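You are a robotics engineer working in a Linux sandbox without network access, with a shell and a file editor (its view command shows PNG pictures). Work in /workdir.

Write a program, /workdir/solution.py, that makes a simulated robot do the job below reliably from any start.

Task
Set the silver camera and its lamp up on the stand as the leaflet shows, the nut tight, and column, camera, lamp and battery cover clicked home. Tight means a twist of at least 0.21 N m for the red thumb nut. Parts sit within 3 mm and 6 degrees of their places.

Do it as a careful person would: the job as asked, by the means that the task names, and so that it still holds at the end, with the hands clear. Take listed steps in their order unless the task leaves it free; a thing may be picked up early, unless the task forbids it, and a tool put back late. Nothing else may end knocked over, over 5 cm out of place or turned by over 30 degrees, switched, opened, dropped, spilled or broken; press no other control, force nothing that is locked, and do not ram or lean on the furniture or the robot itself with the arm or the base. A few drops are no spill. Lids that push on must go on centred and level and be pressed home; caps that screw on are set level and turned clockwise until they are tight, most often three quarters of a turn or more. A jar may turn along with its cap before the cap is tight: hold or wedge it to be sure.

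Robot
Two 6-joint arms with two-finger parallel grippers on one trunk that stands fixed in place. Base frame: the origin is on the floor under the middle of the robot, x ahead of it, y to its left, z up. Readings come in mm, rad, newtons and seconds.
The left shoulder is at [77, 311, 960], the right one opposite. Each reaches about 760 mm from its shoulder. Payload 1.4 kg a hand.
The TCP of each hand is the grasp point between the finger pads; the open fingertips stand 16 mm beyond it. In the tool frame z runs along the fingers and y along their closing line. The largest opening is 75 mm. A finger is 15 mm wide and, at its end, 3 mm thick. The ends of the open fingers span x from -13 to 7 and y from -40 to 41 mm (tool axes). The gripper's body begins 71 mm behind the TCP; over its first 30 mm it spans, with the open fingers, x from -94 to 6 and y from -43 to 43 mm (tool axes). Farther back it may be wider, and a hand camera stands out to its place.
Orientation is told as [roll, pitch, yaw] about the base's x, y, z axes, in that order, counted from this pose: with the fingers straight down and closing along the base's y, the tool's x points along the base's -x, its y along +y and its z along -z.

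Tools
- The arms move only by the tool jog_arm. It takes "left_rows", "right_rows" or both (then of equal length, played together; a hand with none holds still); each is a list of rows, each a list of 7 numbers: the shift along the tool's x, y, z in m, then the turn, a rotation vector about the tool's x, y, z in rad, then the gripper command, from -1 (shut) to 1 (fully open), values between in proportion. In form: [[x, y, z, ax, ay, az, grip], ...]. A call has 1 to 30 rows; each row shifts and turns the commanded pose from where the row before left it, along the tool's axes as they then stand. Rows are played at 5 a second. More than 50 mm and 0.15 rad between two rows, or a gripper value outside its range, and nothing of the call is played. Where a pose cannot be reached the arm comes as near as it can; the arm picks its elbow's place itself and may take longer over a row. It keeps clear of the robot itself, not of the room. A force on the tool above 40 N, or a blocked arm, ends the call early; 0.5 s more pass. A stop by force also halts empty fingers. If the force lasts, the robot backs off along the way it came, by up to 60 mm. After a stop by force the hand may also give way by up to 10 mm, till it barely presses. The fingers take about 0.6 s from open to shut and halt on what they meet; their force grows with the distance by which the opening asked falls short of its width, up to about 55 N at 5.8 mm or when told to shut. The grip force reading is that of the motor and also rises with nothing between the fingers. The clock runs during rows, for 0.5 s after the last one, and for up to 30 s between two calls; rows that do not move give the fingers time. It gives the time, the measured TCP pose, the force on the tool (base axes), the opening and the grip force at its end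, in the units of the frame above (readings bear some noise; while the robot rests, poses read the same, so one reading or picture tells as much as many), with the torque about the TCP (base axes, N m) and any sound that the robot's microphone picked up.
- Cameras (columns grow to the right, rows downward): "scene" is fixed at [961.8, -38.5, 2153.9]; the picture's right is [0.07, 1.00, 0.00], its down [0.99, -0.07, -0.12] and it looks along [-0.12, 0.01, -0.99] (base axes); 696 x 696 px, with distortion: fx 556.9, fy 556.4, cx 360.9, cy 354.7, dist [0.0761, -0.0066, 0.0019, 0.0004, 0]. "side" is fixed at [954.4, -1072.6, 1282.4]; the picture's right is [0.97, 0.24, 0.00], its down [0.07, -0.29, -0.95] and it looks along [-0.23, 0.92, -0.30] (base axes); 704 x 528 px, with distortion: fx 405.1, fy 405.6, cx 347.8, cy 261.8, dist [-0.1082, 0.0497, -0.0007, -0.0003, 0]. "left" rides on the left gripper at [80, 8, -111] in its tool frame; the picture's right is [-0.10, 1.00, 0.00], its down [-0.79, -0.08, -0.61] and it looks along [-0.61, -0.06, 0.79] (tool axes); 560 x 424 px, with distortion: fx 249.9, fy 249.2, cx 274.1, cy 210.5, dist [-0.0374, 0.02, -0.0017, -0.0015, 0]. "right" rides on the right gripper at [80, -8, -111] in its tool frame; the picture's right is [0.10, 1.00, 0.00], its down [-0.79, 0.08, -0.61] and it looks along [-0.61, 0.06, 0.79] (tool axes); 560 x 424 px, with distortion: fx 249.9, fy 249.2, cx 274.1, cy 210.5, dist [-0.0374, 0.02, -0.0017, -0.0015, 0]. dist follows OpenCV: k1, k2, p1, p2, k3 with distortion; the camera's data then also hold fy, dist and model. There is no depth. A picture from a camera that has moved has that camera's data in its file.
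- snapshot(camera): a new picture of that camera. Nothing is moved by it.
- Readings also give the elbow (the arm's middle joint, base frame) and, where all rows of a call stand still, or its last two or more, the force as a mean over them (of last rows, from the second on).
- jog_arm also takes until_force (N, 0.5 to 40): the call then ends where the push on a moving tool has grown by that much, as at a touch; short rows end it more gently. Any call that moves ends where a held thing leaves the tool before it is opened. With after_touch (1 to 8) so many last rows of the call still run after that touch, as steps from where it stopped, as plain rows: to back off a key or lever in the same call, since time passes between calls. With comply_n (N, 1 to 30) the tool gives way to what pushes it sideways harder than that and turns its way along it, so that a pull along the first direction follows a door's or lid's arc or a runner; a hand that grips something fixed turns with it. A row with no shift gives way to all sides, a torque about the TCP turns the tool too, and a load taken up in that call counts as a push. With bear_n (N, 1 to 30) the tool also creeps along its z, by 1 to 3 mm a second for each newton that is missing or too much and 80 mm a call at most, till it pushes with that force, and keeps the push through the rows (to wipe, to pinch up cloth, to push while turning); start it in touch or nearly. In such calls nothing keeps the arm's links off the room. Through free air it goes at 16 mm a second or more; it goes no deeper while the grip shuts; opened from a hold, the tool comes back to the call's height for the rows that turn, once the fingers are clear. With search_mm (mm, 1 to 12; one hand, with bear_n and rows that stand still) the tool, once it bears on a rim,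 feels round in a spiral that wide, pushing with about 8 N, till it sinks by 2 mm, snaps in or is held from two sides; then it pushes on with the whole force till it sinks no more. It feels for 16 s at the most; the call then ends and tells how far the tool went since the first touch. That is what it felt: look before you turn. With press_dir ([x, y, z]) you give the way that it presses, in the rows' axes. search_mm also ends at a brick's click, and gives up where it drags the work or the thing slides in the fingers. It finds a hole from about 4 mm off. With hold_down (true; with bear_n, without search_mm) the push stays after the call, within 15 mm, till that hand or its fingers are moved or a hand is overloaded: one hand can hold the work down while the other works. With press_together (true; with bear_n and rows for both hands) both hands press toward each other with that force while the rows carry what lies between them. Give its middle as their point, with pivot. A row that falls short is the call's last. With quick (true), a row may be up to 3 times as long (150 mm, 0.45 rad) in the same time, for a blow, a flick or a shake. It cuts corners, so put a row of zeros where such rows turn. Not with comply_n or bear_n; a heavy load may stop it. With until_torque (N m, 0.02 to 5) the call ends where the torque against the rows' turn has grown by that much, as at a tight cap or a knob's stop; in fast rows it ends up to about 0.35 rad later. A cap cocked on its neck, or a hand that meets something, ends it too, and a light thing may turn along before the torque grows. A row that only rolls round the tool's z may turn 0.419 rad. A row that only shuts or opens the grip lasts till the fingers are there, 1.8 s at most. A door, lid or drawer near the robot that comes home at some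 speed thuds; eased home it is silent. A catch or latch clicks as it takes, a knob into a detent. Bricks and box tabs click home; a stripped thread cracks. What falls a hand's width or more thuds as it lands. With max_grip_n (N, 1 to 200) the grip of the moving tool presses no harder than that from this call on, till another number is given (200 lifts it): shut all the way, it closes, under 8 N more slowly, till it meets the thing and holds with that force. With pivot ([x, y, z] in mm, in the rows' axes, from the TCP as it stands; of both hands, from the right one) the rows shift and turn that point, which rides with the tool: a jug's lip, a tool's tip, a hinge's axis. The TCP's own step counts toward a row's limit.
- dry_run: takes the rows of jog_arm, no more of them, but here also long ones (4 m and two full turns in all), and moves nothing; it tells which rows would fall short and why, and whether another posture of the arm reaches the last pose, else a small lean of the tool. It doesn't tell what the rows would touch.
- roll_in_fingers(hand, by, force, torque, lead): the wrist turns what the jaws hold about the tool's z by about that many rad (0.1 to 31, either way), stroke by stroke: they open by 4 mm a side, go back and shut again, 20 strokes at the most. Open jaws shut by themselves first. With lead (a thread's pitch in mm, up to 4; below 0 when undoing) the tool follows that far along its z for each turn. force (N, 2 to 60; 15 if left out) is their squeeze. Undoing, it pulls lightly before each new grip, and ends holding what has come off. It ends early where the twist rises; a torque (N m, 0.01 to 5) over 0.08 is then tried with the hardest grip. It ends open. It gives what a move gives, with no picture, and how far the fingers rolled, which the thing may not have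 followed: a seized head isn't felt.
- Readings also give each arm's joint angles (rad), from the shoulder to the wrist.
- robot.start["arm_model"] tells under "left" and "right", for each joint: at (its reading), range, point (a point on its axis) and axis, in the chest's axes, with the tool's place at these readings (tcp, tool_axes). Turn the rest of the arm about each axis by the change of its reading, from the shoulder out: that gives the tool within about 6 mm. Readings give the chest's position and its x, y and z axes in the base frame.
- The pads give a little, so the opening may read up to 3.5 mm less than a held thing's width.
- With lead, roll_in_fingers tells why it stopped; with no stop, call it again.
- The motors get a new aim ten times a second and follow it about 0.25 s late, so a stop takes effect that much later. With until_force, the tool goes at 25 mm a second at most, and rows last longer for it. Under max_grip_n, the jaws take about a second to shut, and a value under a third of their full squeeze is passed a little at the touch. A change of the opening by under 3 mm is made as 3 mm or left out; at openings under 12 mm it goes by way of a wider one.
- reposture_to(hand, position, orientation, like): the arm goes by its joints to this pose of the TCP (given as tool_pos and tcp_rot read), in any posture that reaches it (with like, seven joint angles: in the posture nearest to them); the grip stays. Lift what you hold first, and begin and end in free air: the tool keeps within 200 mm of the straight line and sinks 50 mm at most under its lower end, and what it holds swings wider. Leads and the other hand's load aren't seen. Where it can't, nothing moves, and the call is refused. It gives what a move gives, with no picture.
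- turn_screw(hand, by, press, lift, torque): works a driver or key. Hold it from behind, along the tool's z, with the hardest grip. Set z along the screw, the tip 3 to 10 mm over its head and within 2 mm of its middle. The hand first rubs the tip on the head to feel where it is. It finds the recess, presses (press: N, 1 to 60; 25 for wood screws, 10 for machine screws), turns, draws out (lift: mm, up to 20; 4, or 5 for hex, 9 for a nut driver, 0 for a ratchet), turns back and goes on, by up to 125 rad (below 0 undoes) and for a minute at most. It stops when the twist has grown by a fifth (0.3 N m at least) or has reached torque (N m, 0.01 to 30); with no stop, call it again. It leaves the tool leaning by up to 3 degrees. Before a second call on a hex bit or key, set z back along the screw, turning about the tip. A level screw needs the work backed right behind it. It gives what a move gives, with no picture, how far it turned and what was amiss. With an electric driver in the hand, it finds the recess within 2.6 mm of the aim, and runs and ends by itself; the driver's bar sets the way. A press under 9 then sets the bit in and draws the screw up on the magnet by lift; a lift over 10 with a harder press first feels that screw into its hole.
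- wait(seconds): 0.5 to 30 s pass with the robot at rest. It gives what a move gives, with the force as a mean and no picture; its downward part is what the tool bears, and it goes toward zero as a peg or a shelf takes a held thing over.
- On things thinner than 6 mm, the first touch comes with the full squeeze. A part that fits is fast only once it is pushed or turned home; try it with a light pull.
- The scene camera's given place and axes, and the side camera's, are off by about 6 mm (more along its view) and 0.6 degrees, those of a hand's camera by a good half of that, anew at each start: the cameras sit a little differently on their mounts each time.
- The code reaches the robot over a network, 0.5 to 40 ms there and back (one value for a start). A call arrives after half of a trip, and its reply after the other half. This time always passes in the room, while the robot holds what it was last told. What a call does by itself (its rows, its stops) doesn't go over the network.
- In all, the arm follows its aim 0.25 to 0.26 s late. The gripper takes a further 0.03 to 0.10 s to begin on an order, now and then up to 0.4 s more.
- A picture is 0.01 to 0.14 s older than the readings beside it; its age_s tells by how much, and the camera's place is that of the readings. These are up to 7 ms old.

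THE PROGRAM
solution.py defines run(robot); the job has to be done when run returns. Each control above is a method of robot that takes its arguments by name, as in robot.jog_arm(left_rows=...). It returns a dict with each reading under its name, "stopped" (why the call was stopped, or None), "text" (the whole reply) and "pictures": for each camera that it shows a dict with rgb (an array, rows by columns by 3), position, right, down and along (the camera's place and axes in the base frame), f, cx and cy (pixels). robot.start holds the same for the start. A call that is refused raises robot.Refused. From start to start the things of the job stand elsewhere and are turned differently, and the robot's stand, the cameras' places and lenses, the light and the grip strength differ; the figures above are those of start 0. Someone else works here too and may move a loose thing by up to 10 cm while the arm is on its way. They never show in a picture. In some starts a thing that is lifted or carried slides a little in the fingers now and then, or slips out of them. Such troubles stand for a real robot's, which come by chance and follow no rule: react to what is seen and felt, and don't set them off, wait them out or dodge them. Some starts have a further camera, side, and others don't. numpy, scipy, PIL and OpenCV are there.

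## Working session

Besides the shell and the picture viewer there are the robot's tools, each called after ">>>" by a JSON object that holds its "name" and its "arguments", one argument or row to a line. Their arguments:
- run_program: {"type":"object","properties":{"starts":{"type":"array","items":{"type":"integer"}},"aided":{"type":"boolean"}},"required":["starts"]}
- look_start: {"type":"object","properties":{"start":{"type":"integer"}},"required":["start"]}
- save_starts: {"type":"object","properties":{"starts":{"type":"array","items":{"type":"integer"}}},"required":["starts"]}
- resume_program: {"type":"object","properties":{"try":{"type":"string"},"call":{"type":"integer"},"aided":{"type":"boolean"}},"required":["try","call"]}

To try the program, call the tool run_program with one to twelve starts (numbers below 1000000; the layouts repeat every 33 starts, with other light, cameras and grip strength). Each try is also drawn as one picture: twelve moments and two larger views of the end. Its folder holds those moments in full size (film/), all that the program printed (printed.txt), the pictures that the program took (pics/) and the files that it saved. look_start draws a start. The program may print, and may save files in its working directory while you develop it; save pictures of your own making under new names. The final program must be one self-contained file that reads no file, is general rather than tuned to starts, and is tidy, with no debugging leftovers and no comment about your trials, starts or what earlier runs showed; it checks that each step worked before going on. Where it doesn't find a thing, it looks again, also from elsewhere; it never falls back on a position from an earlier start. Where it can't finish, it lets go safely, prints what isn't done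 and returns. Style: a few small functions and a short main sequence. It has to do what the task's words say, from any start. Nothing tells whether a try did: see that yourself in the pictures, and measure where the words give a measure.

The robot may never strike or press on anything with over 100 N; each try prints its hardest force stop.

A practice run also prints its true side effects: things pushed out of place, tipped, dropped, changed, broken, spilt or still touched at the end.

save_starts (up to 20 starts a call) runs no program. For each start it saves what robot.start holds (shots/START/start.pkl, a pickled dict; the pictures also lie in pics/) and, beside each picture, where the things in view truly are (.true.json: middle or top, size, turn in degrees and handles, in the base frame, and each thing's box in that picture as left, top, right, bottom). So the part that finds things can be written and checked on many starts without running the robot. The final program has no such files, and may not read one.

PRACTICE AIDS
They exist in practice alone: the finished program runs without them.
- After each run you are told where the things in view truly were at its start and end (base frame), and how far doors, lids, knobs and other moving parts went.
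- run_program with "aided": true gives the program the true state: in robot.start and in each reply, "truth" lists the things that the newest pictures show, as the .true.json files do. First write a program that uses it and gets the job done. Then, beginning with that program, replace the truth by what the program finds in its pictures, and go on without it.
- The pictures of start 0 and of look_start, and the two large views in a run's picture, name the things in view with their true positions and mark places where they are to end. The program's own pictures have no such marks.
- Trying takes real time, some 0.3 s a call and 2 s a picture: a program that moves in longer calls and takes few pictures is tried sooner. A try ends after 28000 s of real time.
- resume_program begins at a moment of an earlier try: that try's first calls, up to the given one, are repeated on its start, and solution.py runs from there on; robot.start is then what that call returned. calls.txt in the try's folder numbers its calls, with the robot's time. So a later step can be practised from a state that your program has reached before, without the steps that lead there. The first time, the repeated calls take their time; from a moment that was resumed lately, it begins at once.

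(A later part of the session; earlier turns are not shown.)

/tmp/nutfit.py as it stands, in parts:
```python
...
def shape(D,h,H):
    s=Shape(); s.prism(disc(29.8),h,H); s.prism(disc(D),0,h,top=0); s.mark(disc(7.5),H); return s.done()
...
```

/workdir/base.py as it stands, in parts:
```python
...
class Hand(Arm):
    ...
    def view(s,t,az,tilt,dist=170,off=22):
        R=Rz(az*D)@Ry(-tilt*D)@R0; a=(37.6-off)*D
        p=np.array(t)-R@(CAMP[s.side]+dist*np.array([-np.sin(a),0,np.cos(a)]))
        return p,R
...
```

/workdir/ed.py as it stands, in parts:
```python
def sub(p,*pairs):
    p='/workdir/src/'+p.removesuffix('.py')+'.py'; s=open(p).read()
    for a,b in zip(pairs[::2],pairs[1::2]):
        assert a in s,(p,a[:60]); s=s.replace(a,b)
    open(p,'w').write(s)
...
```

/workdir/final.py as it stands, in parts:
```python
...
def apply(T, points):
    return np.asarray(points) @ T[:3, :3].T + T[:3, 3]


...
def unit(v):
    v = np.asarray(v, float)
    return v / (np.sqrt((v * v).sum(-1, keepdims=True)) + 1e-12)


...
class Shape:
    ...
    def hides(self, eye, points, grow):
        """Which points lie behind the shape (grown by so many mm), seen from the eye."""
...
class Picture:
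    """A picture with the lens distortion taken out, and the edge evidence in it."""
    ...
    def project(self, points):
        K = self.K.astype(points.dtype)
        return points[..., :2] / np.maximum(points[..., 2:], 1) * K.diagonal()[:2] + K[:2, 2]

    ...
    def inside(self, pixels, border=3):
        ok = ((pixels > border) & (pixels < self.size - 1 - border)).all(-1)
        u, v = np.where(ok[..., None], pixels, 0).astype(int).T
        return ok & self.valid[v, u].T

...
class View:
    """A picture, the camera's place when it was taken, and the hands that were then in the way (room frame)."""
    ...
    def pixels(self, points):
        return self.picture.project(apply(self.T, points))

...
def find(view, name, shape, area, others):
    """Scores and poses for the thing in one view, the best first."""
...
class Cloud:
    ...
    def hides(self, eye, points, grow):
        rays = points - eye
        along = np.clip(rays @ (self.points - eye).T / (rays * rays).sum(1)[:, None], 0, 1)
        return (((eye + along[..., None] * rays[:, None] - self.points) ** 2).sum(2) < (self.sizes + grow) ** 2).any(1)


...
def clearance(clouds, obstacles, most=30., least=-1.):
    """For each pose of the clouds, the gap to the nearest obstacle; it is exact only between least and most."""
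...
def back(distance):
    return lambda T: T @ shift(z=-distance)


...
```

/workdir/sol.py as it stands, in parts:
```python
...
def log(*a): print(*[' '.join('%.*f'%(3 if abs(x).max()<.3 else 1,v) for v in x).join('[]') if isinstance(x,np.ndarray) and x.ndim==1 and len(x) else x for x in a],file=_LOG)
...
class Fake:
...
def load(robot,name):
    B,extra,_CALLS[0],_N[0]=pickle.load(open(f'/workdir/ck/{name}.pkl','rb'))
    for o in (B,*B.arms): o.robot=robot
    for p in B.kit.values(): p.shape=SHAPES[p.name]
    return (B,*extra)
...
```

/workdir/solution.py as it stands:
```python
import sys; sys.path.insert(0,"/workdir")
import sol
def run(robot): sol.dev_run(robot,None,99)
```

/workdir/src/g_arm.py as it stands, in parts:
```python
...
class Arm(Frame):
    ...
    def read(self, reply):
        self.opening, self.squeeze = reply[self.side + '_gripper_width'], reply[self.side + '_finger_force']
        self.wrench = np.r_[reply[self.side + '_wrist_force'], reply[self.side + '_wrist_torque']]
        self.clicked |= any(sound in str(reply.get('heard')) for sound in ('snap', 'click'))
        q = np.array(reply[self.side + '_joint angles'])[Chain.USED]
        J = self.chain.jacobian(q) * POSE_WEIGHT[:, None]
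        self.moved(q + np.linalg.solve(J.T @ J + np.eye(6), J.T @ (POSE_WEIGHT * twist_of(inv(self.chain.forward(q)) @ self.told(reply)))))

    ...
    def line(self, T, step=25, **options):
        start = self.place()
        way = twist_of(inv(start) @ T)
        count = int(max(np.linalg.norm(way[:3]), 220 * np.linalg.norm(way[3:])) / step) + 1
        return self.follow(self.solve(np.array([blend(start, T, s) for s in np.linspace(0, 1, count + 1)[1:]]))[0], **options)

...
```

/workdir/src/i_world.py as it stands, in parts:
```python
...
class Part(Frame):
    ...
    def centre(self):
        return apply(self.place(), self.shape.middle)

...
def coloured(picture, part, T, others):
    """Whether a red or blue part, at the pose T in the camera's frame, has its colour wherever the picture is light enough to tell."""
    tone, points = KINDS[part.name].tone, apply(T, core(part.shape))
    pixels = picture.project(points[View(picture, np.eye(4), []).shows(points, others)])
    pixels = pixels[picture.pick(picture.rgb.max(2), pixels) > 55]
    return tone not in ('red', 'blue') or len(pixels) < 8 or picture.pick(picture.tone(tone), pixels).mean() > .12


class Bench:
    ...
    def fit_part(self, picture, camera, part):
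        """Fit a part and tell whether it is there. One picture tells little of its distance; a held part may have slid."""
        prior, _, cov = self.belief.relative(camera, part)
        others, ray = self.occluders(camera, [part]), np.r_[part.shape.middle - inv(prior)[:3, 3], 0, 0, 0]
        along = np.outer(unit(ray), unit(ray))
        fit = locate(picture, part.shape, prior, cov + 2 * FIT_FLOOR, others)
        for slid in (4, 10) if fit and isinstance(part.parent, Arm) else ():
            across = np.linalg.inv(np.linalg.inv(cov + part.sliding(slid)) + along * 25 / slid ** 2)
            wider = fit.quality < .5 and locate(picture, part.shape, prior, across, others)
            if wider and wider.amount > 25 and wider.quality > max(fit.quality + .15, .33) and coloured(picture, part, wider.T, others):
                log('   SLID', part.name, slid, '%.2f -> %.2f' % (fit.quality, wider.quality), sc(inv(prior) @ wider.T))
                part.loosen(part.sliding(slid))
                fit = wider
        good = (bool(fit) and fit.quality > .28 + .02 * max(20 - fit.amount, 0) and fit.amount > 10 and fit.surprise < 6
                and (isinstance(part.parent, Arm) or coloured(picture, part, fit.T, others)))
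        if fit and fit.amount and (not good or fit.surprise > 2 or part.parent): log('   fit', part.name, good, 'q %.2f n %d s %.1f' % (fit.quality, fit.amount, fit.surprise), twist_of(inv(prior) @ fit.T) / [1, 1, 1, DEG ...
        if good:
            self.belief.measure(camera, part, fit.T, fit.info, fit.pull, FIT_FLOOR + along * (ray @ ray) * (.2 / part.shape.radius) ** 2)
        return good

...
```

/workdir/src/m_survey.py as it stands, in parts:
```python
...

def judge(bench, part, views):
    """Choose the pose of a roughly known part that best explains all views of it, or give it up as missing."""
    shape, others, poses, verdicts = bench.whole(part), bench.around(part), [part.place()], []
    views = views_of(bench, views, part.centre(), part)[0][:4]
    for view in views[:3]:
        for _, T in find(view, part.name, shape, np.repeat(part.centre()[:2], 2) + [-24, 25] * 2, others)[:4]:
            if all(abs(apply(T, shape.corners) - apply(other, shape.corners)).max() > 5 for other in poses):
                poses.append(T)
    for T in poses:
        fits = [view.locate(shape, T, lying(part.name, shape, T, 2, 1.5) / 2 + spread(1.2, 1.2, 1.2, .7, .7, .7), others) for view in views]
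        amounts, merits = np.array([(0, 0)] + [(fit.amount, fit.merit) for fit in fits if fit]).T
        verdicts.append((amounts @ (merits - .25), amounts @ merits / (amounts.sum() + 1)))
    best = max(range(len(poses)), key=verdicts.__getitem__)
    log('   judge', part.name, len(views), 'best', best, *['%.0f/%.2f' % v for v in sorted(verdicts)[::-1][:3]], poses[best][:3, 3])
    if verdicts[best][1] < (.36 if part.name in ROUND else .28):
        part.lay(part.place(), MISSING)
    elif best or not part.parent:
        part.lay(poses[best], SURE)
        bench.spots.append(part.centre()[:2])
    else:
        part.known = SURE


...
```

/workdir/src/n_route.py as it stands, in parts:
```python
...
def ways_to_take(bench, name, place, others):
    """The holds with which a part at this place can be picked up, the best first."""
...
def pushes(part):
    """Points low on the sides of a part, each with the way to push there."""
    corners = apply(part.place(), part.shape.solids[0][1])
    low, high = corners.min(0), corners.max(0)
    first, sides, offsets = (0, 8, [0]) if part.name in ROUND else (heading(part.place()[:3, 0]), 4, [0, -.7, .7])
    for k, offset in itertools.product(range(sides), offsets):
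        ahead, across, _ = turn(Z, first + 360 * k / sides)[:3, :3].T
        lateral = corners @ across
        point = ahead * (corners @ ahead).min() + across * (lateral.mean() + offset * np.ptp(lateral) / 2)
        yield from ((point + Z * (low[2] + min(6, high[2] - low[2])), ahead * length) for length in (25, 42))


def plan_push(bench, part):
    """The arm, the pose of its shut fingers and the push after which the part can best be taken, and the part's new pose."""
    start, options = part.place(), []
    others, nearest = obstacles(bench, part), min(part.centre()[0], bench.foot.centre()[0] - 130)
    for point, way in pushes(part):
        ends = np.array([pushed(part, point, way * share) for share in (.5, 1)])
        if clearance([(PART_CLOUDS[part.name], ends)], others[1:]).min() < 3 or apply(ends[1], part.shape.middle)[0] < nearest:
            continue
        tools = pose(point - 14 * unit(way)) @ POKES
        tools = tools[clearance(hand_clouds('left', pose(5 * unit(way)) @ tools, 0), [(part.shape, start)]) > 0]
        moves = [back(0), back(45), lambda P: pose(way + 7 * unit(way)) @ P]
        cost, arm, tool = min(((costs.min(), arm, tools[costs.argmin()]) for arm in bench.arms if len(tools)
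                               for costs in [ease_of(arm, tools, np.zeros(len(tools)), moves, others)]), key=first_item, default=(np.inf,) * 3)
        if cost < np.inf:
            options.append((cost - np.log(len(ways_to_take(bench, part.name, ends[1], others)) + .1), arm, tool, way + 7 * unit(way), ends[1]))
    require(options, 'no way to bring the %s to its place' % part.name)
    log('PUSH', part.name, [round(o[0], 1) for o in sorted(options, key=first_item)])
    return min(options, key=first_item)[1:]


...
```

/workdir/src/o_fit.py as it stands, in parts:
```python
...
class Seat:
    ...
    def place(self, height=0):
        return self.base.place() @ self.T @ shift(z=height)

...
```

```bash
cd /workdir && cat src/l_moves.py
```

```text
# ---------------------------------------------------------------- moving about

Hold = collections.namedtuple('Hold', 'arm T width meeting', defaults=[None])


class Trouble(Exception):
    """A step did not work as it should."""


def require(condition, what):
    if not condition:
        raise Trouble(what)


def obstacles(bench, *but):
    """Everything that stands in the way, the arms apart."""
    return FURNITURE + bench.scenery + [(p.shape, p.place()) for p in bench.parts if p not in but]


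def go(bench, arm, q, extra=(), alone=False):
    """Move through free air to a posture; the other arm makes room if it must and may."""
    if clearance(carrying(arm, arm.q[None]), obstacles(bench, arm.held))[0] > 5:
        arm.resync()
    doubt = np.sqrt(np.trace(bench.belief.relative(bench.foot if bench.foot.known else None, arm)[2][:3, :3]))
    for margin in (20 + min(doubt, 20), 12):
        legs = plan_path(arm, q, obstacles(bench, arm.held) + body(arm.other) + list(extra), margin)
        if legs:
            break
        if not (alone or arm.other.held):
            park(bench, arm.other)
    require(legs, 'no free way for the %s arm' % arm.side)
    log('   go', arm.side, round(margin), [len(leg) for leg in legs])
    arm.parked = False
    path = [q for leg in legs for i, q in enumerate(leg) if i % 3 == 0 or min(i, len(leg) - 1 - i) < 3]
    require(not arm.follow(path, hold=2)['stopped'], 'the %s arm was stopped' % arm.side)


def park(bench, arm):
    if not arm.parked:
        arm.parked, side = True, np.sign(arm.chain.points[0, 1])
        go(bench, arm, arm.solve(shift(270, 350 * side, 1050) @ turn(Y, -20) @ FINGERS_DOWN)[0])
        arm.parked = True


def settle_in_fingers(arm, part, hold):
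    """The pads have centred and squared the part; it rides on the hand from now on."""
    slip = twist_of(inv(part.place() @ hold) @ arm.place()) * [1, 0, 1, 0, 1, 0]
    T = inv(hold @ expand(slip))
    part.reset(arm, T, np.zeros((6, 6)))
    part.loosen(part.sliding(1.2) + spread(.3, .3, .3, .8, .8, .8))
    arm.held = part


def must_see(bench, part, *arms):
    """Look at a part that is about to be touched; if it should show but does not, it has to be looked for."""
    root = part.root()
    subject = root if root is bench.foot else part
    for _ in range(2):
        seen = doubted = False
        for arm in arms:
            view = bench.look(arm, True)
            seen |= root.known == SURE and any(p is part or p.root() is subject for p in view.seen)
            doubted |= root.known != SURE
            root.known = SURE
        if seen:
            return
        for arm in arms:
            arm.doubt(.6)
    if doubted or not root.parent and subject is not bench.foot:
        (root if doubted else subject).known = ROUGH
    raise Trouble('the %s is not seen where it was' % part.name)


def approach(bench, arm, part, hold, opening):
    """Line the fingers up just short of a part, then slide them in until they are at the hold."""
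    def target(short):
        return part.place() @ hold @ shift(z=-short)

    def reach(short, tolerance, tries):
        arm.line(target(short), step=7)
        arm.settle(target(short), tolerance=tolerance, tries=tries)
        return abs(inv(target(short)) @ arm.place())[:3, 3].max() < 4

    shorts = np.arange(14, 38, 2)
    gaps = clearance(hand_clouds(arm.side, np.array([target(s) for s in shorts]), max(opening - 14, 0)), [(part.shape, part.place())])
    entry, snug = shorts[min((gaps < 4).sum(), len(shorts) - 1)], opening == 75
    sweep = np.linspace(arm.opening, opening, 8)
    if clearance(hand_clouds(arm.side, np.tile(arm.place(), (8, 1, 1)), sweep), obstacles(bench)).min() < 6:
        park(bench, arm)
    arm.set_grip(opening)
    go(bench, arm, arm.solve(target(45))[0])
    for _ in range(3):
        must_see(bench, part, arm)
        reach(entry, (3, 2, 3, 3, 3, 3), 2)
        bench.look(arm)
        hand = hand_clouds(arm.side, target(0)[None], opening)
        if part.root().known != SURE or clearance(hand, hand_obstacles(arm.other.side, arm.other.place(), arm.other.opening))[0] < 1:
            arm.line(target(45), step=10)
            raise Trouble('the %s has moved' % part.name)
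        arm.settle(target(entry), tolerance=(2.5, .8, 2.5, 1.5, 2, 1.5) if snug else (3, 2, 3, 3, 3, 3))
        if (not snug or reach(entry - 10, (2.5, 1.5, 2.5, 3, 3, 3), 2)) and reach(0, (1.5, 1.2, 1.3, 2, 2.5, 2.5), 5):
            log('   at grip', entry, sc(inv(target(0)) @ arm.place()), arm.wrench[:3])
            return
        log('   BLOCKED', sc(inv(target(0)) @ arm.place()), arm.wrench[:3])
        arm.line(target(45), step=10)
        part.jostle(5)
    raise Trouble('the fingers do not get round the %s' % part.name)


def withdraw(arm):
    """Open the fingers a little and draw them back."""
    arm.set_grip(eased(max(arm.width, arm.opening if arm.grip == -1 else 0)))
    arm.line(arm.place() @ shift(z=-40), step=10, hold=2)


def filled(arm):
    """Whether the shut fingers stand as far apart as the thing they should hold is wide."""
    return -4.5 < arm.opening - arm.width < 3.5


def close_on(arm, part, width, force):
    arm.width = width
    arm.close_gently(width)
    arm.set_grip(0, max_grip_n=force)
    log('   gripped', part.name, arm.opening, arm.squeeze, arm.wrench[:3])
    if not filled(arm):
        withdraw(arm)
        part.jostle(5)
        raise Trouble('the fingers missed the %s' % part.name)


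def grip(bench, arm, part, hold, width):
    approach(bench, arm, part, hold, wide(width))
    close_on(arm, part, width, 200)
    settle_in_fingers(arm, part, hold)


def check_held(bench, arm):
    """See how the part sits in the fingers; it may have slid or dropped since the last look."""
    part = arm.held
    part.loosen(part.sliding(1))
    if filled(arm) and (part in bench.look(arm).seen or arm.opening > 1.5 or part in bench.look(arm).seen):
        return
    part.lay(part.place(), MISSING)
    arm.held = None
    raise Trouble('the %s has left the fingers' % part.name)


def pick_up(bench, part, hold):
    arm = hold.arm
    park(bench, arm.other)
    lift = part.seat.clear if part.parent is part.seat.base else 35
    grip(bench, arm, part, hold.T, hold.width)
    arm.line(shift(z=lift) @ arm.place(), step=5, hold=2)
    check_held(bench, arm)


def let_go(arm, base):
    arm.held.attach(base)
    arm.held = None
    arm.command([arm.q + arm.neutral()])
    withdraw(arm)


def free_spot(bench, part, hold, extra=(), anyhow=False):
    """A pose on the table for a part so held, among the others but clear of them and of the bracket's rest, or None."""
    x, y, _ = bench.foot.centre()
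    others = obstacles(bench, part) + list(extra) + [block(0, x - 80, y - 130, y + 160, 0, TABLE + 14)]
    tilts = [tilt for tilt, _ in KINDS[part.name].rests if abs(tilt[2, :3]).max() > .99]
    tilts += [tilt for tilt, _ in UP + FACES + SIDES + [(UNDER, 0)] if anyhow and np.ptp(apply(tilt, part.shape.corners)[:, 2]) < 75]
    for tilt in tilts:
        spots = RANDOM.dirichlet([.1] * len(bench.spots), 4000) @ bench.spots + RANDOM.uniform([0, -70], [50, 70], (4000, 2))
        poses = np.array([shift(*spot) @ turn(Z, RANDOM.uniform(0, 360)) for spot in spots]) @ resting(part.shape, tilt)
        room = clearance([(PART_CLOUDS[part.name], poses)], others[1:], 70)
        poses, room = poses[room > 15], room[room > 15]
        costs = ease_of(hold.arm, poses @ hold.T, np.full(len(poses), wide(hold.width)), [up(1), back(45), up(35)], others) - room / 30
        if np.isfinite(costs).any():
            return poses[costs.argmin()]
    return None


def put_down(bench, arm, T=None):
    """Set the held part on the table."""
    part = arm.held
    T = free_spot(bench, part, Hold(arm, inv(part.T), arm.width), anyhow=True) if T is None else T
    require(T is not None, 'no room to put the %s down' % part.name)
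    park(bench, arm.other)
    go(bench, arm, arm.solve(up(35)(T) @ inv(part.T))[0])
    bench.look(arm, True)
    arm.line(up(3)(T) @ inv(part.T), step=6)
    arm.settle(up(3)(T), part.T, tolerance=(4, 4, 2, 2, 2, 2), tries=3)
    arm.bear(up(-2)(T), part.T, -2 * Z)
    let_go(arm, None)
    part.lay(T, ROUGH)
```

```bash
cd /workdir && grep -h "ROUTE bracket\|judge bracket\|gripped bracket\|PUSH" runs/*start48*/log.txt runs/051_start2/log.txt | cut -c1-170; grep -h -A1 "judge bracket" runs/052_start73/log.txt | cut -c1-200; cat sol.py | head -70; sed -n 90,110p src/j_space.py
```

```text
   judge bracket 4 best 0 331/0.55 326/0.55 305/0.53 [239.0 49.4 770.1]
ROUTE bracket 0.00
PUSH bracket [np.float64(2.5), np.float64(2.5), np.float64(2.5), np.float64(2.5)]
   judge bracket 3 best 2 331/0.59 302/0.56 299/0.56 [236.9 50.6 769.3]
ROUTE bracket 0.00
PUSH bracket [np.float64(2.5), np.float64(2.5), np.float64(2.5), np.float64(2.6), np.float64(2.6), np.float64(2.6), np.float64(2.6)]
   judge bracket 3 best 1 337/0.68 332/0.67 274/0.61 [233.5 40.7 760.4]
ROUTE bracket 2.71 left 36 [0.0 0.0 9.0] [0.5 0.0 -0.9] right 36 [32.0 0.0 1.0] [-0.8 0.0 -0.6]
   gripped bracket 35.7 58.6 [-0.1 1.2 0.4]
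   gripped bracket 35.3 58.9 [-3.0 -2.8 -0.4]
   judge bracket 4 best 5 333/0.58 322/0.57 298/0.55 [239.8 49.5 771.3]
ROUTE bracket 0.00
PUSH bracket [np.float64(2.5), np.float64(2.5), np.float64(2.5), np.float64(2.5)]
   judge bracket 3 best 4 340/0.64 336/0.65 286/0.59 [253.0 56.1 766.4]
ROUTE bracket 3.41 left 36 [0.0 0.0 9.0] [-0.0 0.0 -1.0] right 9 [28.0 -3.0 4.5] [0.0 1.0 0.0] left 36 [0.0 0.0 1.0] [0.8 0.0 -0.6]
   gripped bracket 35.3 57.2 [0.4 -2.3 1.4]
   gripped bracket 8.4 59.9 [6.4 0.9 1.8]
   gripped bracket 35.7 58.4 [0.0 0.6 -0.5]
   judge bracket 4 best 1 470/0.70 465/0.70 462/0.70 [463.5 -37.0 765.4]
ROUTE bracket 2.49 right 36 [14.0 0.0 9.0] [0.4 0.0 -0.9] left 9 [-28.0 -3.0 4.5] [-0.1 1.0 0.0]
   gripped bracket 35.2 53.7 [-6.1 -3.0 -0.1]
   gripped bracket 8.4 56.9 [-1.8 0.7 0.4]
   judge bracket 4 best 0 321/0.52 320/0.53 269/0.48 [365.5 24.7 771.3]
REPORT 73 off [2. 7.] bracket(1,179) calls 40 pics 8
# development harness: executed inside solution.py's namespace
import resource,glob,sys,pickle,time,json,os
for _f in sorted(glob.glob('/workdir/src/[a-y]_*.py')): exec(compile(open(_f).read(),_f,'exec'))
np.set_printoptions(precision=3,suppress=True,linewidth=220)
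_LOG=open('log.txt','w',buffering=1) if '/runs/' in os.getcwd() else sys.stdout
def log(*a): print(*[' '.join('%.*f'%(3 if abs(x).max()<.3 else 1,v) for v in x).join('[]') if isinstance(x,np.ndarray) and x.ndim==1 and len(x) else x for x in a],file=_LOG)
_N=[0]
def debug_picture(bench,pic,camera,s=2):
    _N[0]+=1; view=inv(camera.place())
    im=cv2.resize((255*(pic.rgb[:,:,::-1]/255)**.7).astype(np.uint8),None,fx=s,fy=s,interpolation=cv2.INTER_CUBIC)
    for p in bench.parts:
        l=Outline(pic,p.shape,view@p.place(),bench.occluders(camera,[p]),2.5)
        for x in l.pixels: cv2.circle(im,tuple(np.round((x*s+(s-1)/2)*8).astype(int).tolist()),5,(0,255,0),-1,cv2.LINE_AA,3)
    if camera.parent: im=im[::-1,::-1]
    cv2.imwrite('o%03d.jpg'%_N[0],im,[cv2.IMWRITE_JPEG_QUALITY,88]); log('  pic o%03d'%_N[0],'call',_CALLS[0])
_CALLS=[0]
class Spy:
    def __init__(s,r): s.r=r; s.start=r.start; s.Refused=r.Refused; s.last=r.start; s.truth=None
    def __getattr__(s,n):
        f=getattr(s.r,n)
        def g(**k):
            d=f(**k); _CALLS[0]+=1
            if n=='snapshot': s.truth=d.get('truth')
            if n not in('dry_run','snapshot'):
                s.last=d
                extra=[l for l in d['text'].split('\n') if l and not l.startswith(('stops so far','time_s','left_','right_','chest','left joints allow','right joints allow'))]
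                if extra and n!='snapshot': log('  [%d]'%_CALLS[0],n,extra)
            return d
        return g
NAMES={'photo stand foot':'foot','camera bracket':'bracket','green battery':'battery','amber filter':'filter','white diffuser':'diffuser','square column':'column','red thumb nut':'nut','silver camera':'camera','black photo lamp':'lamp','blue battery cover':'cover','camera parts holder':'holder'}
def truepose(t):
    n=NAMES[t['name']]; T=pose(t['centre'])@turn(Z,t['yaw'])@turn(X,t['tilt'] if t['tilt']>80 else 0)
    return T@pose(-SHAPES[n].middle)
def truth_of(s):
    out={}
    for f in glob.glob(f'/workdir/shots/{s}/pics/*.true.json'):
        for x in json.load(open(f))['things']: out[(x['name'],tuple(x['centre']))]=x
    return list(out.values())
def start_no(): return int(os.getcwd().split('start')[-1].split('_')[0])
def truth_poses(s=None):
    P={}
    for t in truth_of((start_no() if s is None else s)%33):
        if t['name'] in NAMES: n=NAMES[t['name']]; P[n if n not in P else n+'2']=truepose(t)
    return P
def from_truth(bench,s=None):
    for k,T in truth_poses(s).items():
        p=bench.kit[k]; tl=3 if k in('filter','diffuser') else 1 if k in('column','camera') else .05
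        a=adjoint(inv(T)@pose(apply(T,p.shape.middle))); p.reset(None,T,a@spread(1,1,.2,tl,tl,1)@a.T); p.known=SURE
    return bench.kit
def report(B):
    TP=truth_poses(); off=pose(TP['foot'][:3,3]-B.foot.place()[:3,3]); line='REPORT %d off %s'%(start_no(),off[:2,3].round())
    for k,p in B.kit.items():
        if p.known<SURE: line+=' %s:%s'%(k,'MR'[p.known]); continue
        best=(1e9,0,0)
        for kk,T in TP.items():
            if kk.rstrip('2')==p.name:
                for a in np.arange(0,360,{'foot':180,'cover':180,'nut':3,'battery':3}.get(p.name,360)):
                    d=np.linalg.norm(apply(off,p.centre())-apply(T,p.shape.middle)); e=np.linalg.norm(rotvec(inv(T@turn(Z,a))@p.place()))/DEG; best=min(best,(d+e,d,e))
        if best[1]>5 or best[2]>4: line+=' %s(%d,%d)'%(k,*best[1:])
    log(line,'calls',_CALLS[0],'pics',_N[0])
def sc(T): return twist_of(T)/[1,1,1,DEG,DEG,DEG]
def tool(p,az,tilt): return pose(p)@turn(Z,az)@turn(Y,-tilt)@FINGERS_DOWN
def view_pose(t,az,tilt,dist=170,off=22):
    T=tool([0,0,0],az,tilt); a=(37.6-off)*DEG
    return pose(np.array(t)-apply(T,np.array([80,0,-111])+dist*np.array([-np.sin(a),0,np.cos(a)])))@T

class Fake:
    def __init__(s,n): s.start=pickle.load(open(f'/workdir/shots/{n}/start.pkl','rb'))
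def bystanders(P):
    f=P['foot'].place()[:3,3]; out=[]

def carrying(arm, q):
    """The clouds of an arm and of what it holds."""
    return arm_clouds(arm, q, arm.opening) + ([(PART_CLOUDS[arm.held.name], arm.pose_at(q) @ arm.held.T)] if arm.held else [])


def clearance(clouds, obstacles, most=30., least=-1.):
    """For each pose of the clouds, the gap to the nearest obstacle; it is exact only between least and most."""
    gaps = np.full(len(clouds[0][1]), float(most))
    middles = np.concatenate([T[:, :3, :3] @ cloud.middle + T[:, :3, 3] for cloud, T in clouds])
    for obstacle, place in obstacles if len(gaps) else ():
        back = inv(place)
        for (cloud, T), rough in zip(clouds, obstacle.gap(apply(back, middles)).reshape(len(clouds), -1)):
            near = np.flatnonzero((rough - cloud.radius < gaps) & (gaps > least))
            for some in np.split(near, range(200, len(near), 200)) if len(near) else ():
                M = back @ T[some]
                points = cloud.points @ M[:, :3, :3].transpose(0, 2, 1) + M[:, None, :3, 3]
                gaps[some] = np.minimum(gaps[some], (obstacle.gap(points.reshape(-1, 3)).reshape(len(some), -1) - cloud.sizes).min(1))
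    return gaps
```

```bash
cd /workdir && sed -n 70,140p sol.py; ls runs/052_start73/pics | head -12; sed -n 1,75p src/c_vision.py
```

```text
    f=P['foot'].place()[:3,3]; out=[]
    s=Shape(); s.solid(np.concatenate([np.c_[disc(d),[z]*20] for d,z in ((300,0),(300,90),(260,140),(160,170),(40,204))])); out.append((s.done(),shift(f[0]+259,f[1]-130,760)))
    for d,h,x,y in ((220,82,25,-485),(200,40,245,185)):
        s=Shape(); s.prism(disc(d),0,h); out.append((s.done(),shift(f[0]+x,f[1]+y,760)))
    s=Shape(); s.solid(np.r_[box_corners(-220,220,-110,100,0,0),box_corners(-220,220,-10,60,275,275)]); out.append((s.done(),shift(f[0]+88,f[1]+478,760)@turn(Z,-48)))
    return out

def save(B,label,*extra):
    os.makedirs('/workdir/ck',exist_ok=True); r=B.robot
    for o in (B,*B.arms): o.robot=None
    name=os.getcwd().split('/')[-1][:3]+'_'+label
    pickle.dump((B,extra,_CALLS[0],_N[0]),open(f'/workdir/ck/{name}.pkl','wb')); log('CHECKPOINT',name,'call',_CALLS[0])
    for o in (B,*B.arms): o.robot=r
def load(robot,name):
    B,extra,_CALLS[0],_N[0]=pickle.load(open(f'/workdir/ck/{name}.pkl','rb'))
    for o in (B,*B.arms): o.robot=robot
    for p in B.kit.values(): p.shape=SHAPES[p.name]
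    return (B,*extra)
def dev_run(robot,resume=None,last=99):
    robot=Spy(robot)
    if resume: B,seats,k0=load(robot,resume)
    else:
        B=Bench(robot); seats=seats_of(B.kit); k0=-1; find_scenery(B); survey(B); report(B)
    steps=[(install,seat) for seat in seats]; steps.insert(3,(fasten,seats[2]))
    for k in range(k0,min(len(steps),last+1)):
        if k>k0 or not resume: save(B,'%d_%d'%(start_no(),k),seats,k)
        log('==== STEP',k,'call',_CALLS[0],time.strftime('%X'),'MB',resource.getrusage(0).ru_maxrss//1024)
        if not persist(B,*(steps[k] if k>=0 else (make_room,seats))): print('GAVE UP at step',k); break
    with contextlib.suppress(Trouble): hands_off(B)
    log('END call',_CALLS[0],time.strftime('%X'))
VERBOSE=False
000_left.json
000_left.png
000_right.json
000_right.png
000_scene.json
000_scene.png
000_side.json
000_side.png
001_scene.json
001_scene.png
008_scene.json
008_scene.png
# ---------------------------------------------------------------- pictures and edge fitting

GAMMA, PIXEL_NOISE = 2, .9
ANY = (-9, 9)
# Ranges of log(red / green), of log(blue / green) and of a third of log(brightness / the table's brightness).
TONES = dict(grey=[(-.14, .22), (-.28, .15), ANY], dark=[(-.14, .32), (-.42, .15), (-9, -.17)], any=[ANY] * 3,
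             blue=[(-2, -.1), (.17, 2), ANY], teal=[(-.6, -.15), (-.05, .24), ANY], red=[(.65, 3), (-.4, .3), ANY],
             green=[(-2, .08), (-2, -.25), ANY], wood=[(.1, .55), (-1.1, -.15), ANY], amber=[(.42, 1), (-3, -.75), ANY])


class Picture:
    """A picture with the lens distortion taken out, and the edge evidence in it."""

    def __init__(self, data):
        self.K = np.array([[data['f'], 0, data['cx']], [0, data.get('fy', data['f']), data['cy']], [0, 0, 1]])
        self.size = np.array(data['rgb'].shape[1::-1])
        maps = cv2.initUndistortRectifyMap(self.K, np.array(data.get('dist', np.zeros(5)), float), None, self.K,
                                           tuple(map(int, self.size)), cv2.CV_32FC1)
        self.rgb = cv2.remap(data['rgb'].astype(np.float32), *maps, cv2.INTER_CUBIC,
                             borderMode=cv2.BORDER_REPLICATE).clip(0, 255)
        self.valid = (np.minimum(*maps) > 2) & (maps[0] < self.size[0] - 3) & (maps[1] < self.size[1] - 3)
        self.told = pose(data['position'], Rotation.from_matrix(np.c_[data['right'], data['down'], data['along']]).as_matrix())
        soft = cv2.GaussianBlur(self.rgb ** GAMMA, (0, 0), .7)
        self.gx, self.gy = (cv2.Scharr(soft, -1, *d) / 32 for d in ((1, 0), (0, 1)))
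        around = cv2.GaussianBlur(soft.mean(2), (0, 0), 2.5) ** (1 / GAMMA) + 1
        self.level = (around * .03 + 1.5) * GAMMA * around ** (GAMMA - 1)
        self.maps = {}

    def project(self, points):
        K = self.K.astype(points.dtype)
        return points[..., :2] / np.maximum(points[..., 2:], 1) * K.diagonal()[:2] + K[:2, 2]

    def ray(self, pixels):
        return np.c_[(np.atleast_2d(pixels) - self.K[:2, 2]) / self.K.diagonal()[:2], np.ones(len(np.atleast_2d(pixels)))]

    def inside(self, pixels, border=3):
        ok = ((pixels > border) & (pixels < self.size - 1 - border)).all(-1)
        u, v = np.where(ok[..., None], pixels, 0).astype(int).T
        return ok & self.valid[v, u].T

    @staticmethod
    def read(image, pixels):
        pixels = pixels.astype(np.float32)
        return cv2.remap(image, pixels[..., 0], pixels[..., 1], cv2.INTER_LINEAR, borderMode=cv2.BORDER_REPLICATE)

    def tone(self, name):
        """How well each pixel has a colour, from 0 to 1."""
        if name not in self.maps:
            logs, (low, high) = np.log(self.rgb + 4), np.transpose(TONES[name])
            light = logs.max(2) - np.percentile(logs.max(2), 80)
            colour = np.dstack([logs[..., ::2] - logs[..., 1:2], light / 3])
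            self.maps[name] = (.5 - np.maximum(low - colour, colour - high).max(2) / .16).clip(0, 1).astype(np.float32) * self.valid
        return self.maps[name]

    def pick(self, image, pixels, layer=0):
        """The nearest pixels' values; the picture's border holds none."""
        u, v = ((pixels[..., k] + .5).clip(0, self.size[k] - 1).astype(int) for k in (0, 1))
        return image.ravel()[(layer * self.size[1] + v) * self.size[0] + u]

    def edges_at(self, pixels, tangent, shade, blur):
        direction = (np.arctan2(-tangent[..., 0], tangent[..., 1]) * (8 / np.pi) + 16.5).astype(int) + 8 * (shade < 0)
        return self.pick(self.evidence(blur), pixels, (direction & np.where(shade == 0, 7, 15)) + 8 * (shade != 0)) * np.float32(.01)

    def crests(self):
        """Edge strength in 24 layers: 8 directions of any shade, then 16 that tell dark from bright."""
        xx, xy, yy = (cv2.GaussianBlur((a * b).mean(2), (0, 0), .7) for a, b in ((self.gx, self.gx), (self.gx, self.gy), (self.gy, self.gy)))
        strength = np.sqrt(np.hypot(xx - yy, 2 * xy))
        direction = np.arctan2(2 * xy, xx - yy) / 2
        crest = (strength / (cv2.dilate(strength, np.ones((3, 3))) + 1e-3)) ** 2
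        strength = crest * strength ** 2 / (strength ** 2 + self.level ** 2) * self.valid
        gx, gy = self.gx.mean(2), self.gy.mean(2)
        layers = [cv2.convertScaleAbs(strength * np.cos(direction - k * np.pi / 8) ** 8, alpha=250) for k in range(8)]
        return layers + [layers[k % 8] * (gx * np.cos(k * np.pi / 8) + gy * np.sin(k * np.pi / 8) > 0) for k in range(16)]
```

```bash
cd /workdir && sed -n 75,200p src/c_vision.py; ls runs/052_start73/pics | tr '\n' ' '
```

```text
    @functools.lru_cache(14)
    def evidence(self, blur):
        """The crests, blurred, in per cent of a perfect edge."""
        gain = .4 * np.sqrt(1 + blur ** 2 / 1.2)
        return np.array([cv2.convertScaleAbs(cv2.GaussianBlur(np.float32(layer), (0, 0), blur), alpha=gain) for layer in self.crests])


class Outline:
    """Sample points on the visible edges of a shape at pose T (camera frame); others are (shape, pose, margin)."""

    def __init__(self, picture, shape, T, others=(), step=2.5):
        eye = inv(T)[:3, 3]
        rays = unit(eye - (shape.a + shape.b) / 2)
        f1, f2 = (shape.n1 * rays).sum(1), (shape.n2 * rays).sum(1)
        seen = np.where(shape.smooth > 0, f1 * f2 < 0, np.maximum(f1, f2) > .08)
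        a, b = apply(T, shape.a), apply(T, shape.b)
        length = np.linalg.norm(picture.project(b) - picture.project(a), axis=1).clip(max=800) / step
        counts = np.ceil(length).astype(int) * (seen & (np.minimum(a[:, 2], b[:, 2]) > 15) & (length > .2))
        index = np.repeat(np.arange(len(counts)), counts)
        fraction = (np.arange(len(index)) - np.repeat(np.cumsum(counts) - counts, counts) + .5) / counts[index]
        points, rim = shape.edge_points(index, fraction, eye)
        keep = picture.inside(picture.project(apply(T, points)))
        keep[keep] = ~shape.hides(eye, points[keep] + unit(eye - points[keep]) * (.3 + 2 * shape.bevel[index[keep], None]), -.2)
        for other, place, margin in others:
            keep[keep] = ~other.hides(inv(place)[:3, 3], apply(inv(place) @ T, points[keep]), margin)
        self.index, self.fraction, self.points = index[keep], fraction[keep], points[keep]
        index = self.index
        self.shade = shape.shade[index]
        self.weight = (shape.weight * length / counts.clip(min=1))[index] * np.where(rim[keep] | (self.shade != 0), 1, .6)
        seen_at = apply(T, self.points)
        self.pixels = picture.project(seen_at)
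        self.tangent = unit(picture.project(b[index]) - picture.project(a[index]))
        self.normal = self.tangent[:, ::-1] * [1, -1]
        lens = np.zeros((len(index), 2, 3))
        lens[:, 0, 0] = lens[:, 1, 1] = 1
        lens[:, :, 2] = -seen_at[:, :2] / seen_at[:, 2:]
        lens = (lens * picture.K[0, 0] / seen_at[:, 2, None, None]) @ T[:3, :3]
        self.flow = np.concatenate([lens, np.cross(self.points[:, None], lens)], 2)
        self.J = np.einsum('ni,nij->nj', self.normal, self.flow)

    def __len__(self):
        return len(self.index)

    def offsets(self, picture, reach):
        """For each sample, how far along its normal the likeliest edge lies, and how clear that edge is."""
        steps = np.arange(-2 * reach - 1, 2 * reach + 1.1, .5)
        line = self.pixels[:, None] + steps[None, :, None] * self.normal[:, None]
        gx, gy = (sum(picture.read(g, line + s * self.tangent[:, None]) for s in (-1.3, 0, 1.3)) / 3
                  for g in (picture.gx, picture.gy))
        across = gx * self.normal[:, None, :1] + gy * self.normal[:, None, 1:]
        along = gx * self.tangent[:, None, :1] + gy * self.tangent[:, None, 1:]
        size = np.sqrt((across ** 2).mean(2))
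        clear = (size ** 2 - 3 * (along ** 2).mean(2)).clip(min=0) * (across.mean(2) * self.shade[:, None] >= 0)
        clear = clear / (clear + picture.read(picture.level, self.pixels[None]).T ** 2)
        left, mid, right = size[:, :-2], size[:, 1:-1], size[:, 2:]
        place = steps[1:-1] + .25 * (right - left) / (2 * mid - left - right).clip(min=1e-6)
        merit = ((mid >= left) & (mid > right)) * clear[:, 1:-1] * mid ** .3 * np.exp(-.5 * (steps[1:-1] / reach) ** 2)
        rows, best = np.arange(len(self)), merit.argmax(1)
        found = merit[rows, best] > 0
        return np.where(found, place[rows, best], 0), clear[rows, best + 1] * found


def search(picture, shape, T, cov, others, keep=3):
    """The few poses within the spread cov about T that the edge evidence favours most."""
    line = Outline(picture, shape, T, others)
    if len(line) < 8:
        return []
    some = slice(None, None, len(line) // 150 + 1)
    flow, weight, rng = line.flow[some], line.weight[some] / line.weight[some].sum(), np.random.default_rng(0)
    metric = np.einsum('nij,nik->jk', flow, flow) / len(flow)
    root = np.linalg.cholesky(cov + spread(*[.01] * 6))
    sizes, axes = np.linalg.eigh(root.T @ metric @ root)
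    sizes, axes = np.sqrt(sizes.clip(min=1e-9)), root @ axes
    if sizes.max() < .8:
        return [T]
    blur = 1 if sizes.max() < 3 else 2 if sizes.max() < 10 else 3
    count = int(np.clip(np.prod(np.maximum(1, 3 * sizes / blur)) * 6, 300, 12000))
    draws = rng.normal(size=(count, 6)) * 1.2 * (sizes > .4 * blur)
    for blur, width in ((blur, blur), (min(blur, 2), .6 * blur), (1, .6), (1, 0)):
        twists = (draws @ axes.T).astype(np.float32)
        pixels = line.pixels[some].astype(np.float32) + (twists @ flow.reshape(-1, 6).T.astype(np.float32)).reshape(len(draws), -1, 2)
        merit = picture.edges_at(pixels, line.tangent[some], line.shade[some], blur) @ weight - .004 * (draws ** 2).sum(1)
        best = []
        for i in np.argsort(-merit)[:400]:
            if len(best) < (12 if width else keep) and all(np.linalg.norm((draws[i] - b) * sizes) > 1.5 * blur for b in best):
                best.append(draws[i])
        draws = np.repeat(best, 80, 0)
        draws += rng.normal(size=draws.shape) * np.minimum(width / sizes, .7) * (np.arange(len(draws)) % 80 > 0)[:, None]
    return [T @ expand(axes @ b) for b in best]


class Fit:
    """A shape's pose (camera frame) drawn onto the edges of a picture, from a start near it and a prior."""

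    def __init__(self, picture, shape, T, prior, cov, others):
        stiffness = np.linalg.inv(cov + spread(*[.01] * 6))
        self.quality = self.merit = self.amount = 0
        self.T, self.info = T, np.zeros((6, 6))
        for reach in (2, 1.5, 1, 1):
            line = Outline(picture, shape, self.T, others)
            if len(line) < 8:
                return
            offset, clear = line.offsets(picture, reach)
            off_prior, step = twist_of(inv(prior) @ self.T), np.zeros(6)
            for _ in range(4):
                agree = 1 / (1 + ((offset - line.J @ step) / (.5 * reach)) ** 2) ** 2
                weight = line.weight * clear * agree / PIXEL_NOISE ** 2
                self.info = line.J.T @ (weight[:, None] * line.J)
                pull = line.J.T @ (weight * offset)
                step = np.linalg.solve(self.info + stiffness, pull - stiffness @ off_prior)
            self.T = self.T @ expand(step)
        self.pull = pull - self.info @ step
        self.line, self.offset, self.trust = line, offset - line.J @ step, weight
        self.amount = line.weight.sum()
        self.quality = (line.weight * clear * np.exp(-.5 * (self.offset / .8) ** 2)).sum() / self.amount
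        off_prior = twist_of(inv(prior) @ self.T)
        self.surprise = np.sqrt(off_prior @ stiffness @ off_prior)
        self.merit = self.quality - .004 * self.surprise ** 2


def locate(picture, shape, prior, cov, others=()):
    fits = [Fit(picture, shape, T, prior, cov, others) for T in search(picture, shape, prior, cov, others)]
    return max(fits, key=lambda fit: fit.merit, default=None)
000_left.json 000_left.png 000_right.json 000_right.png 000_scene.json 000_scene.png 000_side.json 000_side.png 001_scene.json 001_scene.png 008_scene.json 008_scene.png 013_left.json 013_left.png 017_left.json 017_left.png 024_right.json 024_right.png 030_right.json 030_right.png 037_left.json 037_left.png 044_right.json 044_right.png 050_left.json 050_left.png 055_left.json 055_left.png 063_right.json 063_right.png 066_right.json 066_right.png 073_right.json 073_right.png 076_right.json 076_right.png 080_left.json 080_left.png 081_right.json 081_right.png 089_left.json 089_left.png 090_right.json 090_right.png 115_left.json 115_left.png 116_right.json 116_right.png 
```

```bash
cd /workdir && cat > t11.py <<'E'
from sol import *
from PIL import Image
def pic(path):
    d=json.load(open(path+'.json')); d['rgb']=np.array(Image.open(path+'.png').convert('RGB')); return Picture(d)
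if __name__=='__main__':
  out=[]
  for n in ('017_left','024_right','030_right','037_left','044_right','050_left','055_left'):
    p=pic('runs/052_start73/pics/'+n); v=View(p,p.told,[])
    try: f=find(v,'bracket',SHAPES['bracket'],np.array([330,400,-20,70]),[])
    except Exception as e: continue
    if not f: continue
    q,T=f[0]; print(n,round(q,2),T[:3,3].round(),T[:3,0].round(2),T[:3,2].round(2))
    if q<.35: continue
    xs,ys=np.meshgrid(np.arange(-110,110,.2),np.arange(24,-24,-.2))
    P=np.dstack([xs,ys,xs*0+9.1]); px=v.pixels(apply(T,P.reshape(-1,3))).reshape(*xs.shape,2)
    im=np.ascontiguousarray(p.read(p.rgb,px)[:,:,::-1]).astype(np.uint8)
    for x in range(-100,101,20): cv2.line(im,(int((x+110)*5),0),(int((x+110)*5),12),(0,255,0))
    for y in range(-20,21,10): cv2.line(im,(0,int((24-y)*5)),(12,int((24-y)*5)),(0,255,0))
    out.append(im)
  cv2.imwrite('v/a.png',np.vstack(out))
E
rm -f v/a.png; python t11.py
```

```text
017_left 0.22 [372.  19. 765.] [ 0.11 -0.99  0.05] [-0.58 -0.03  0.82]
024_right 0.57 [361.  23. 768.] [ 0.1  -0.99  0.05] [-0.57 -0.02  0.82]
030_right 0.47 [364.  22. 763.] [ 0.09 -1.    0.04] [-0.5  -0.01  0.86]
037_left 0.49 [374.  21. 769.] [ 0.08 -1.    0.03] [-0.58 -0.02  0.81]
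044_right 0.29 [337. -10. 766.] [ 0.11 -0.99 -0.  ] [0.57 0.06 0.82]
055_left 0.56 [367.  26. 772.] [ 0.08 -1.    0.03] [-0.57 -0.03  0.82]
```

View /workdir/v/a.png

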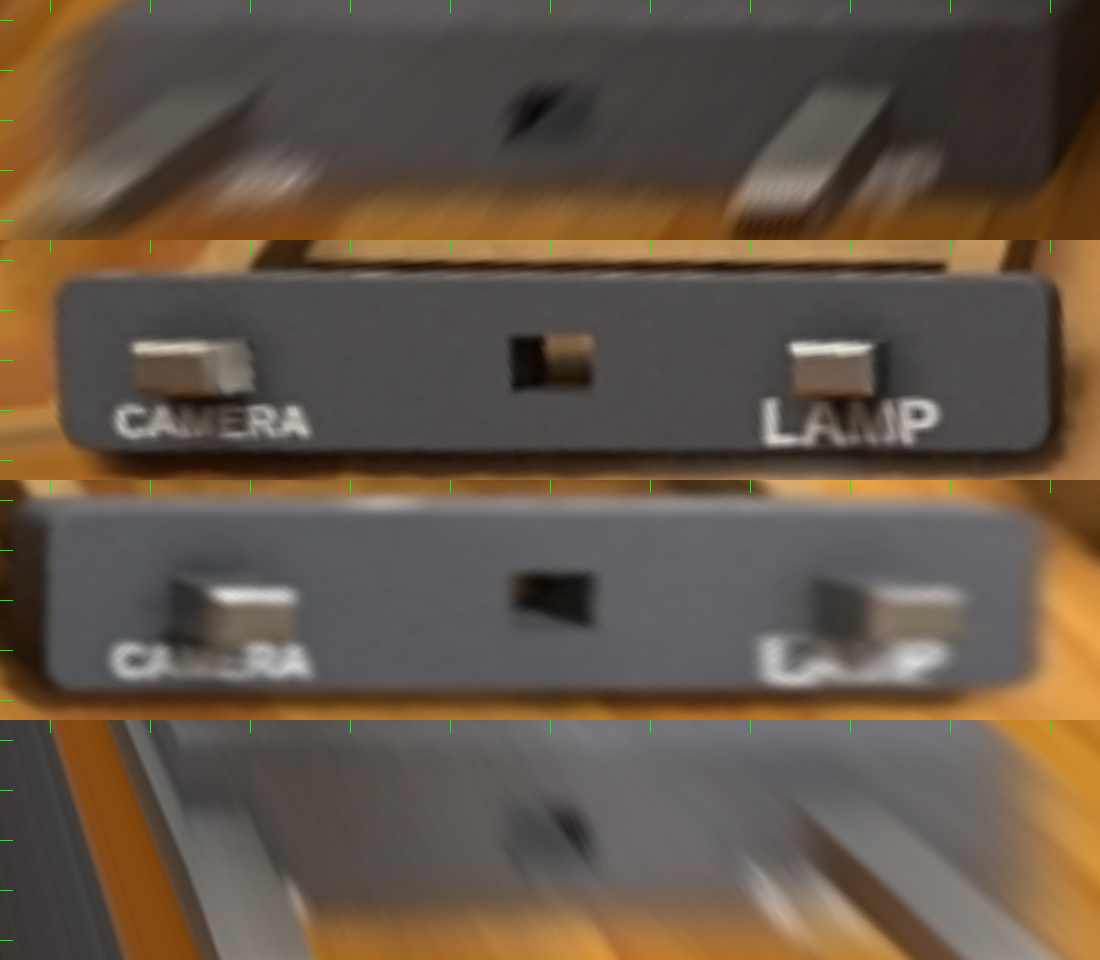

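```bash
cd /workdir && cat ed.py && python - <<'E'
from ed import *
sub('i_world.py','''and (isinstance(part.parent, Arm) or coloured(picture, part, fit.T, others)))''','''and (isinstance(part.parent, Arm) or fit.quality > .5 or coloured(picture, part, fit.T, others)))''')
sub('m_survey.py','''def judge(bench, part, views):''','''def lettering(view, T):
    """How much lighter the bracket, at the pose T in the camera's frame, is along its lettered front than along its back."""
    picture, rows = view.picture, [np.array([(x, y, 9.3) for x in np.r_[-78:-47, 48:79]]) for y in (-12, 12)]
    pixels = np.array([picture.project(apply(T, row)) for row in rows])
    seen = picture.inside(pixels).all(0) & ~np.any([SHAPES['bracket'].hides(inv(T)[:3, 3], row + Z, 0) for row in rows], 0)
    front, rear = np.log(picture.read(picture.rgb.min(2), pixels) + 4)
    return seen @ np.clip(front - rear, -.5, .5) * unit(inv(T)[:3, 3])[2].clip(min=0) ** 2


def judge(bench, part, views):''',
'''        verdicts.append((amounts @ (merits - .25), amounts''','''        letters = sum(lettering(view, fit.T) for view, fit in zip(views, fits) if fit) if part.name == 'bracket' else 0
        if letters: log('     letters %.1f' % letters, T[:3, 0], '%.0f' % (amounts @ (merits - .25)))
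        verdicts.append((amounts @ (merits - .25) + 2 * letters, amounts''')
sub('n_route.py','''    """Points low on the sides of a part, each with the way to push there."""''','''    """Points low on the sides of a part, or on the raised edge of one that leans, each with the way to push there."""''',
'''        lateral = corners @ across
        point = ahead * (corners @ ahead).min() + across * (lateral.mean() + offset * np.ptp(lateral) / 2)
        yield from ((point + Z * (low[2] + min(6, high[2] - low[2])), ahead * length) for length in (25, 42))''',
'''        depth, lateral = corners @ ahead, corners @ across
        height = max(min(low[2] + 6, high[2]), corners[depth < depth.min() + 3, 2].min() - 3)
        point = ahead * depth.min() + across * (lateral.mean() + offset * np.ptp(lateral) / 2) + Z * height
        yield from ((point, ahead * length) for length in (25, 42))''',
'''        if clearance([(PART_CLOUDS[part.name], ends)], others[1:]).min() < 3 or apply(ends[1], part.shape.middle)[0] < nearest:
''','''        tipping = point[2] > TABLE + 11
        if clearance([(PART_CLOUDS[part.name], ends)], others[1:]).min() < 3 or apply(ends[1], part.shape.middle)[0] < nearest - 30 * tipping:
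''',
'''            options.append((cost - np.log(len(ways_to_take(bench, part.name, ends[1], others)) + .1), arm, tool, way + 7 * unit(way), ends[1]))''',
'''            gain = np.log(len(ways_to_take(bench, part.name, ends[1], others)) + .1) + 3 * tipping
            options.append((cost - gain, arm, tool, way + 7 * unit(way), ends[1]))''')
E
cat > t12.py <<'E'
from sol import *
import sol
for name in sys.argv[1:]:
    B,seats,k=load(Fake(7),name); p=B.kit['bracket']; print(p.place()[:3,2],p.centre())
    for pt,w in pushes(p): print(pt.round(),w.round(),end='; ')
    a,tool,way,end=plan_push(B,p); print(a.side,tool[:3,3],tool[:3,2],way,apply(end,p.shape.middle))
E
ls ck | grep "_48_1\.\|_73_1\."; python t12.py 052_73_1
```

```text
def sub(p,*pairs):
    p='/workdir/src/'+p.removesuffix('.py')+'.py'; s=open(p).read()
    for a,b in zip(pairs[::2],pairs[1::2]):
        assert a in s,(p,a[:60]); s=s.replace(a,b)
    open(p,'w').write(s)
def cut(p,a,b,new):
    p='/workdir/src/'+p.removesuffix('.py')+'.py'; s=open(p).read(); i=s.index(a); j=s.index(b,i+1) if b else len(s)
    open(p,'w').write(s[:i]+new+s[j:])
041_48_1.pkl
044_48_1.pkl
052_73_1.pkl
[-0.674 -0.036  0.738] [360.038  24.73  772.993]
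[367. -75. 761.] [-1. 25.  0.]; [367. -75. 761.] [-2. 42.  0.]; [379. -74. 761.] [-1. 25.  0.]; [379. -74. 761.] [-2. 42.  0.]; [356. -76. 761.] [-1. 25.  0.]; [356. -76. 761.] [-2. 42.  0.]; [379.  26. 774.] [-25.  -1.   0.]; [379.  26. 774.] [-42.  -2.   0.]; [375.  96. 774.] [-25.  -1.   0.]; [375.  96. 774.] [-42.  -2.   0.]; [382. -44. 774.] [-25.  -1.   0.]; [382. -44. 774.] [-42.  -2.   0.]; [357. 125. 761.] [  1. -25.   0.]; [357. 125. 761.] [  2. -42.   0.]; [346. 124. 761.] [  1. -25.   0.]; [346. 124. 761.] [  2. -42.   0.]; [369. 125. 761.] [  1. -25.   0.]; [369. 125. 761.] [  2. -42.   0.]; [346.  24. 761.] [25.  1.  0.]; [346.  24. 761.] [42.  2.  0.]; [349. -46. 761.] [25.  1.  0.]; [349. -46. 761.] [42.  2.  0.]; [342.  94. 761.] [25.  1.  0.]; [342.  94. 761.] [42.  2.  0.]; PUSH bracket [np.float64(-0.7), np.float64(-0.7), np.float64(-0.7), np.float64(-0.7), np.float64(-0.7)]
left [392.547  26.366 789.564] [-0. -0. -1.] [-31.96   -1.601   0.   ] [335.069  23.483 772.993]
```

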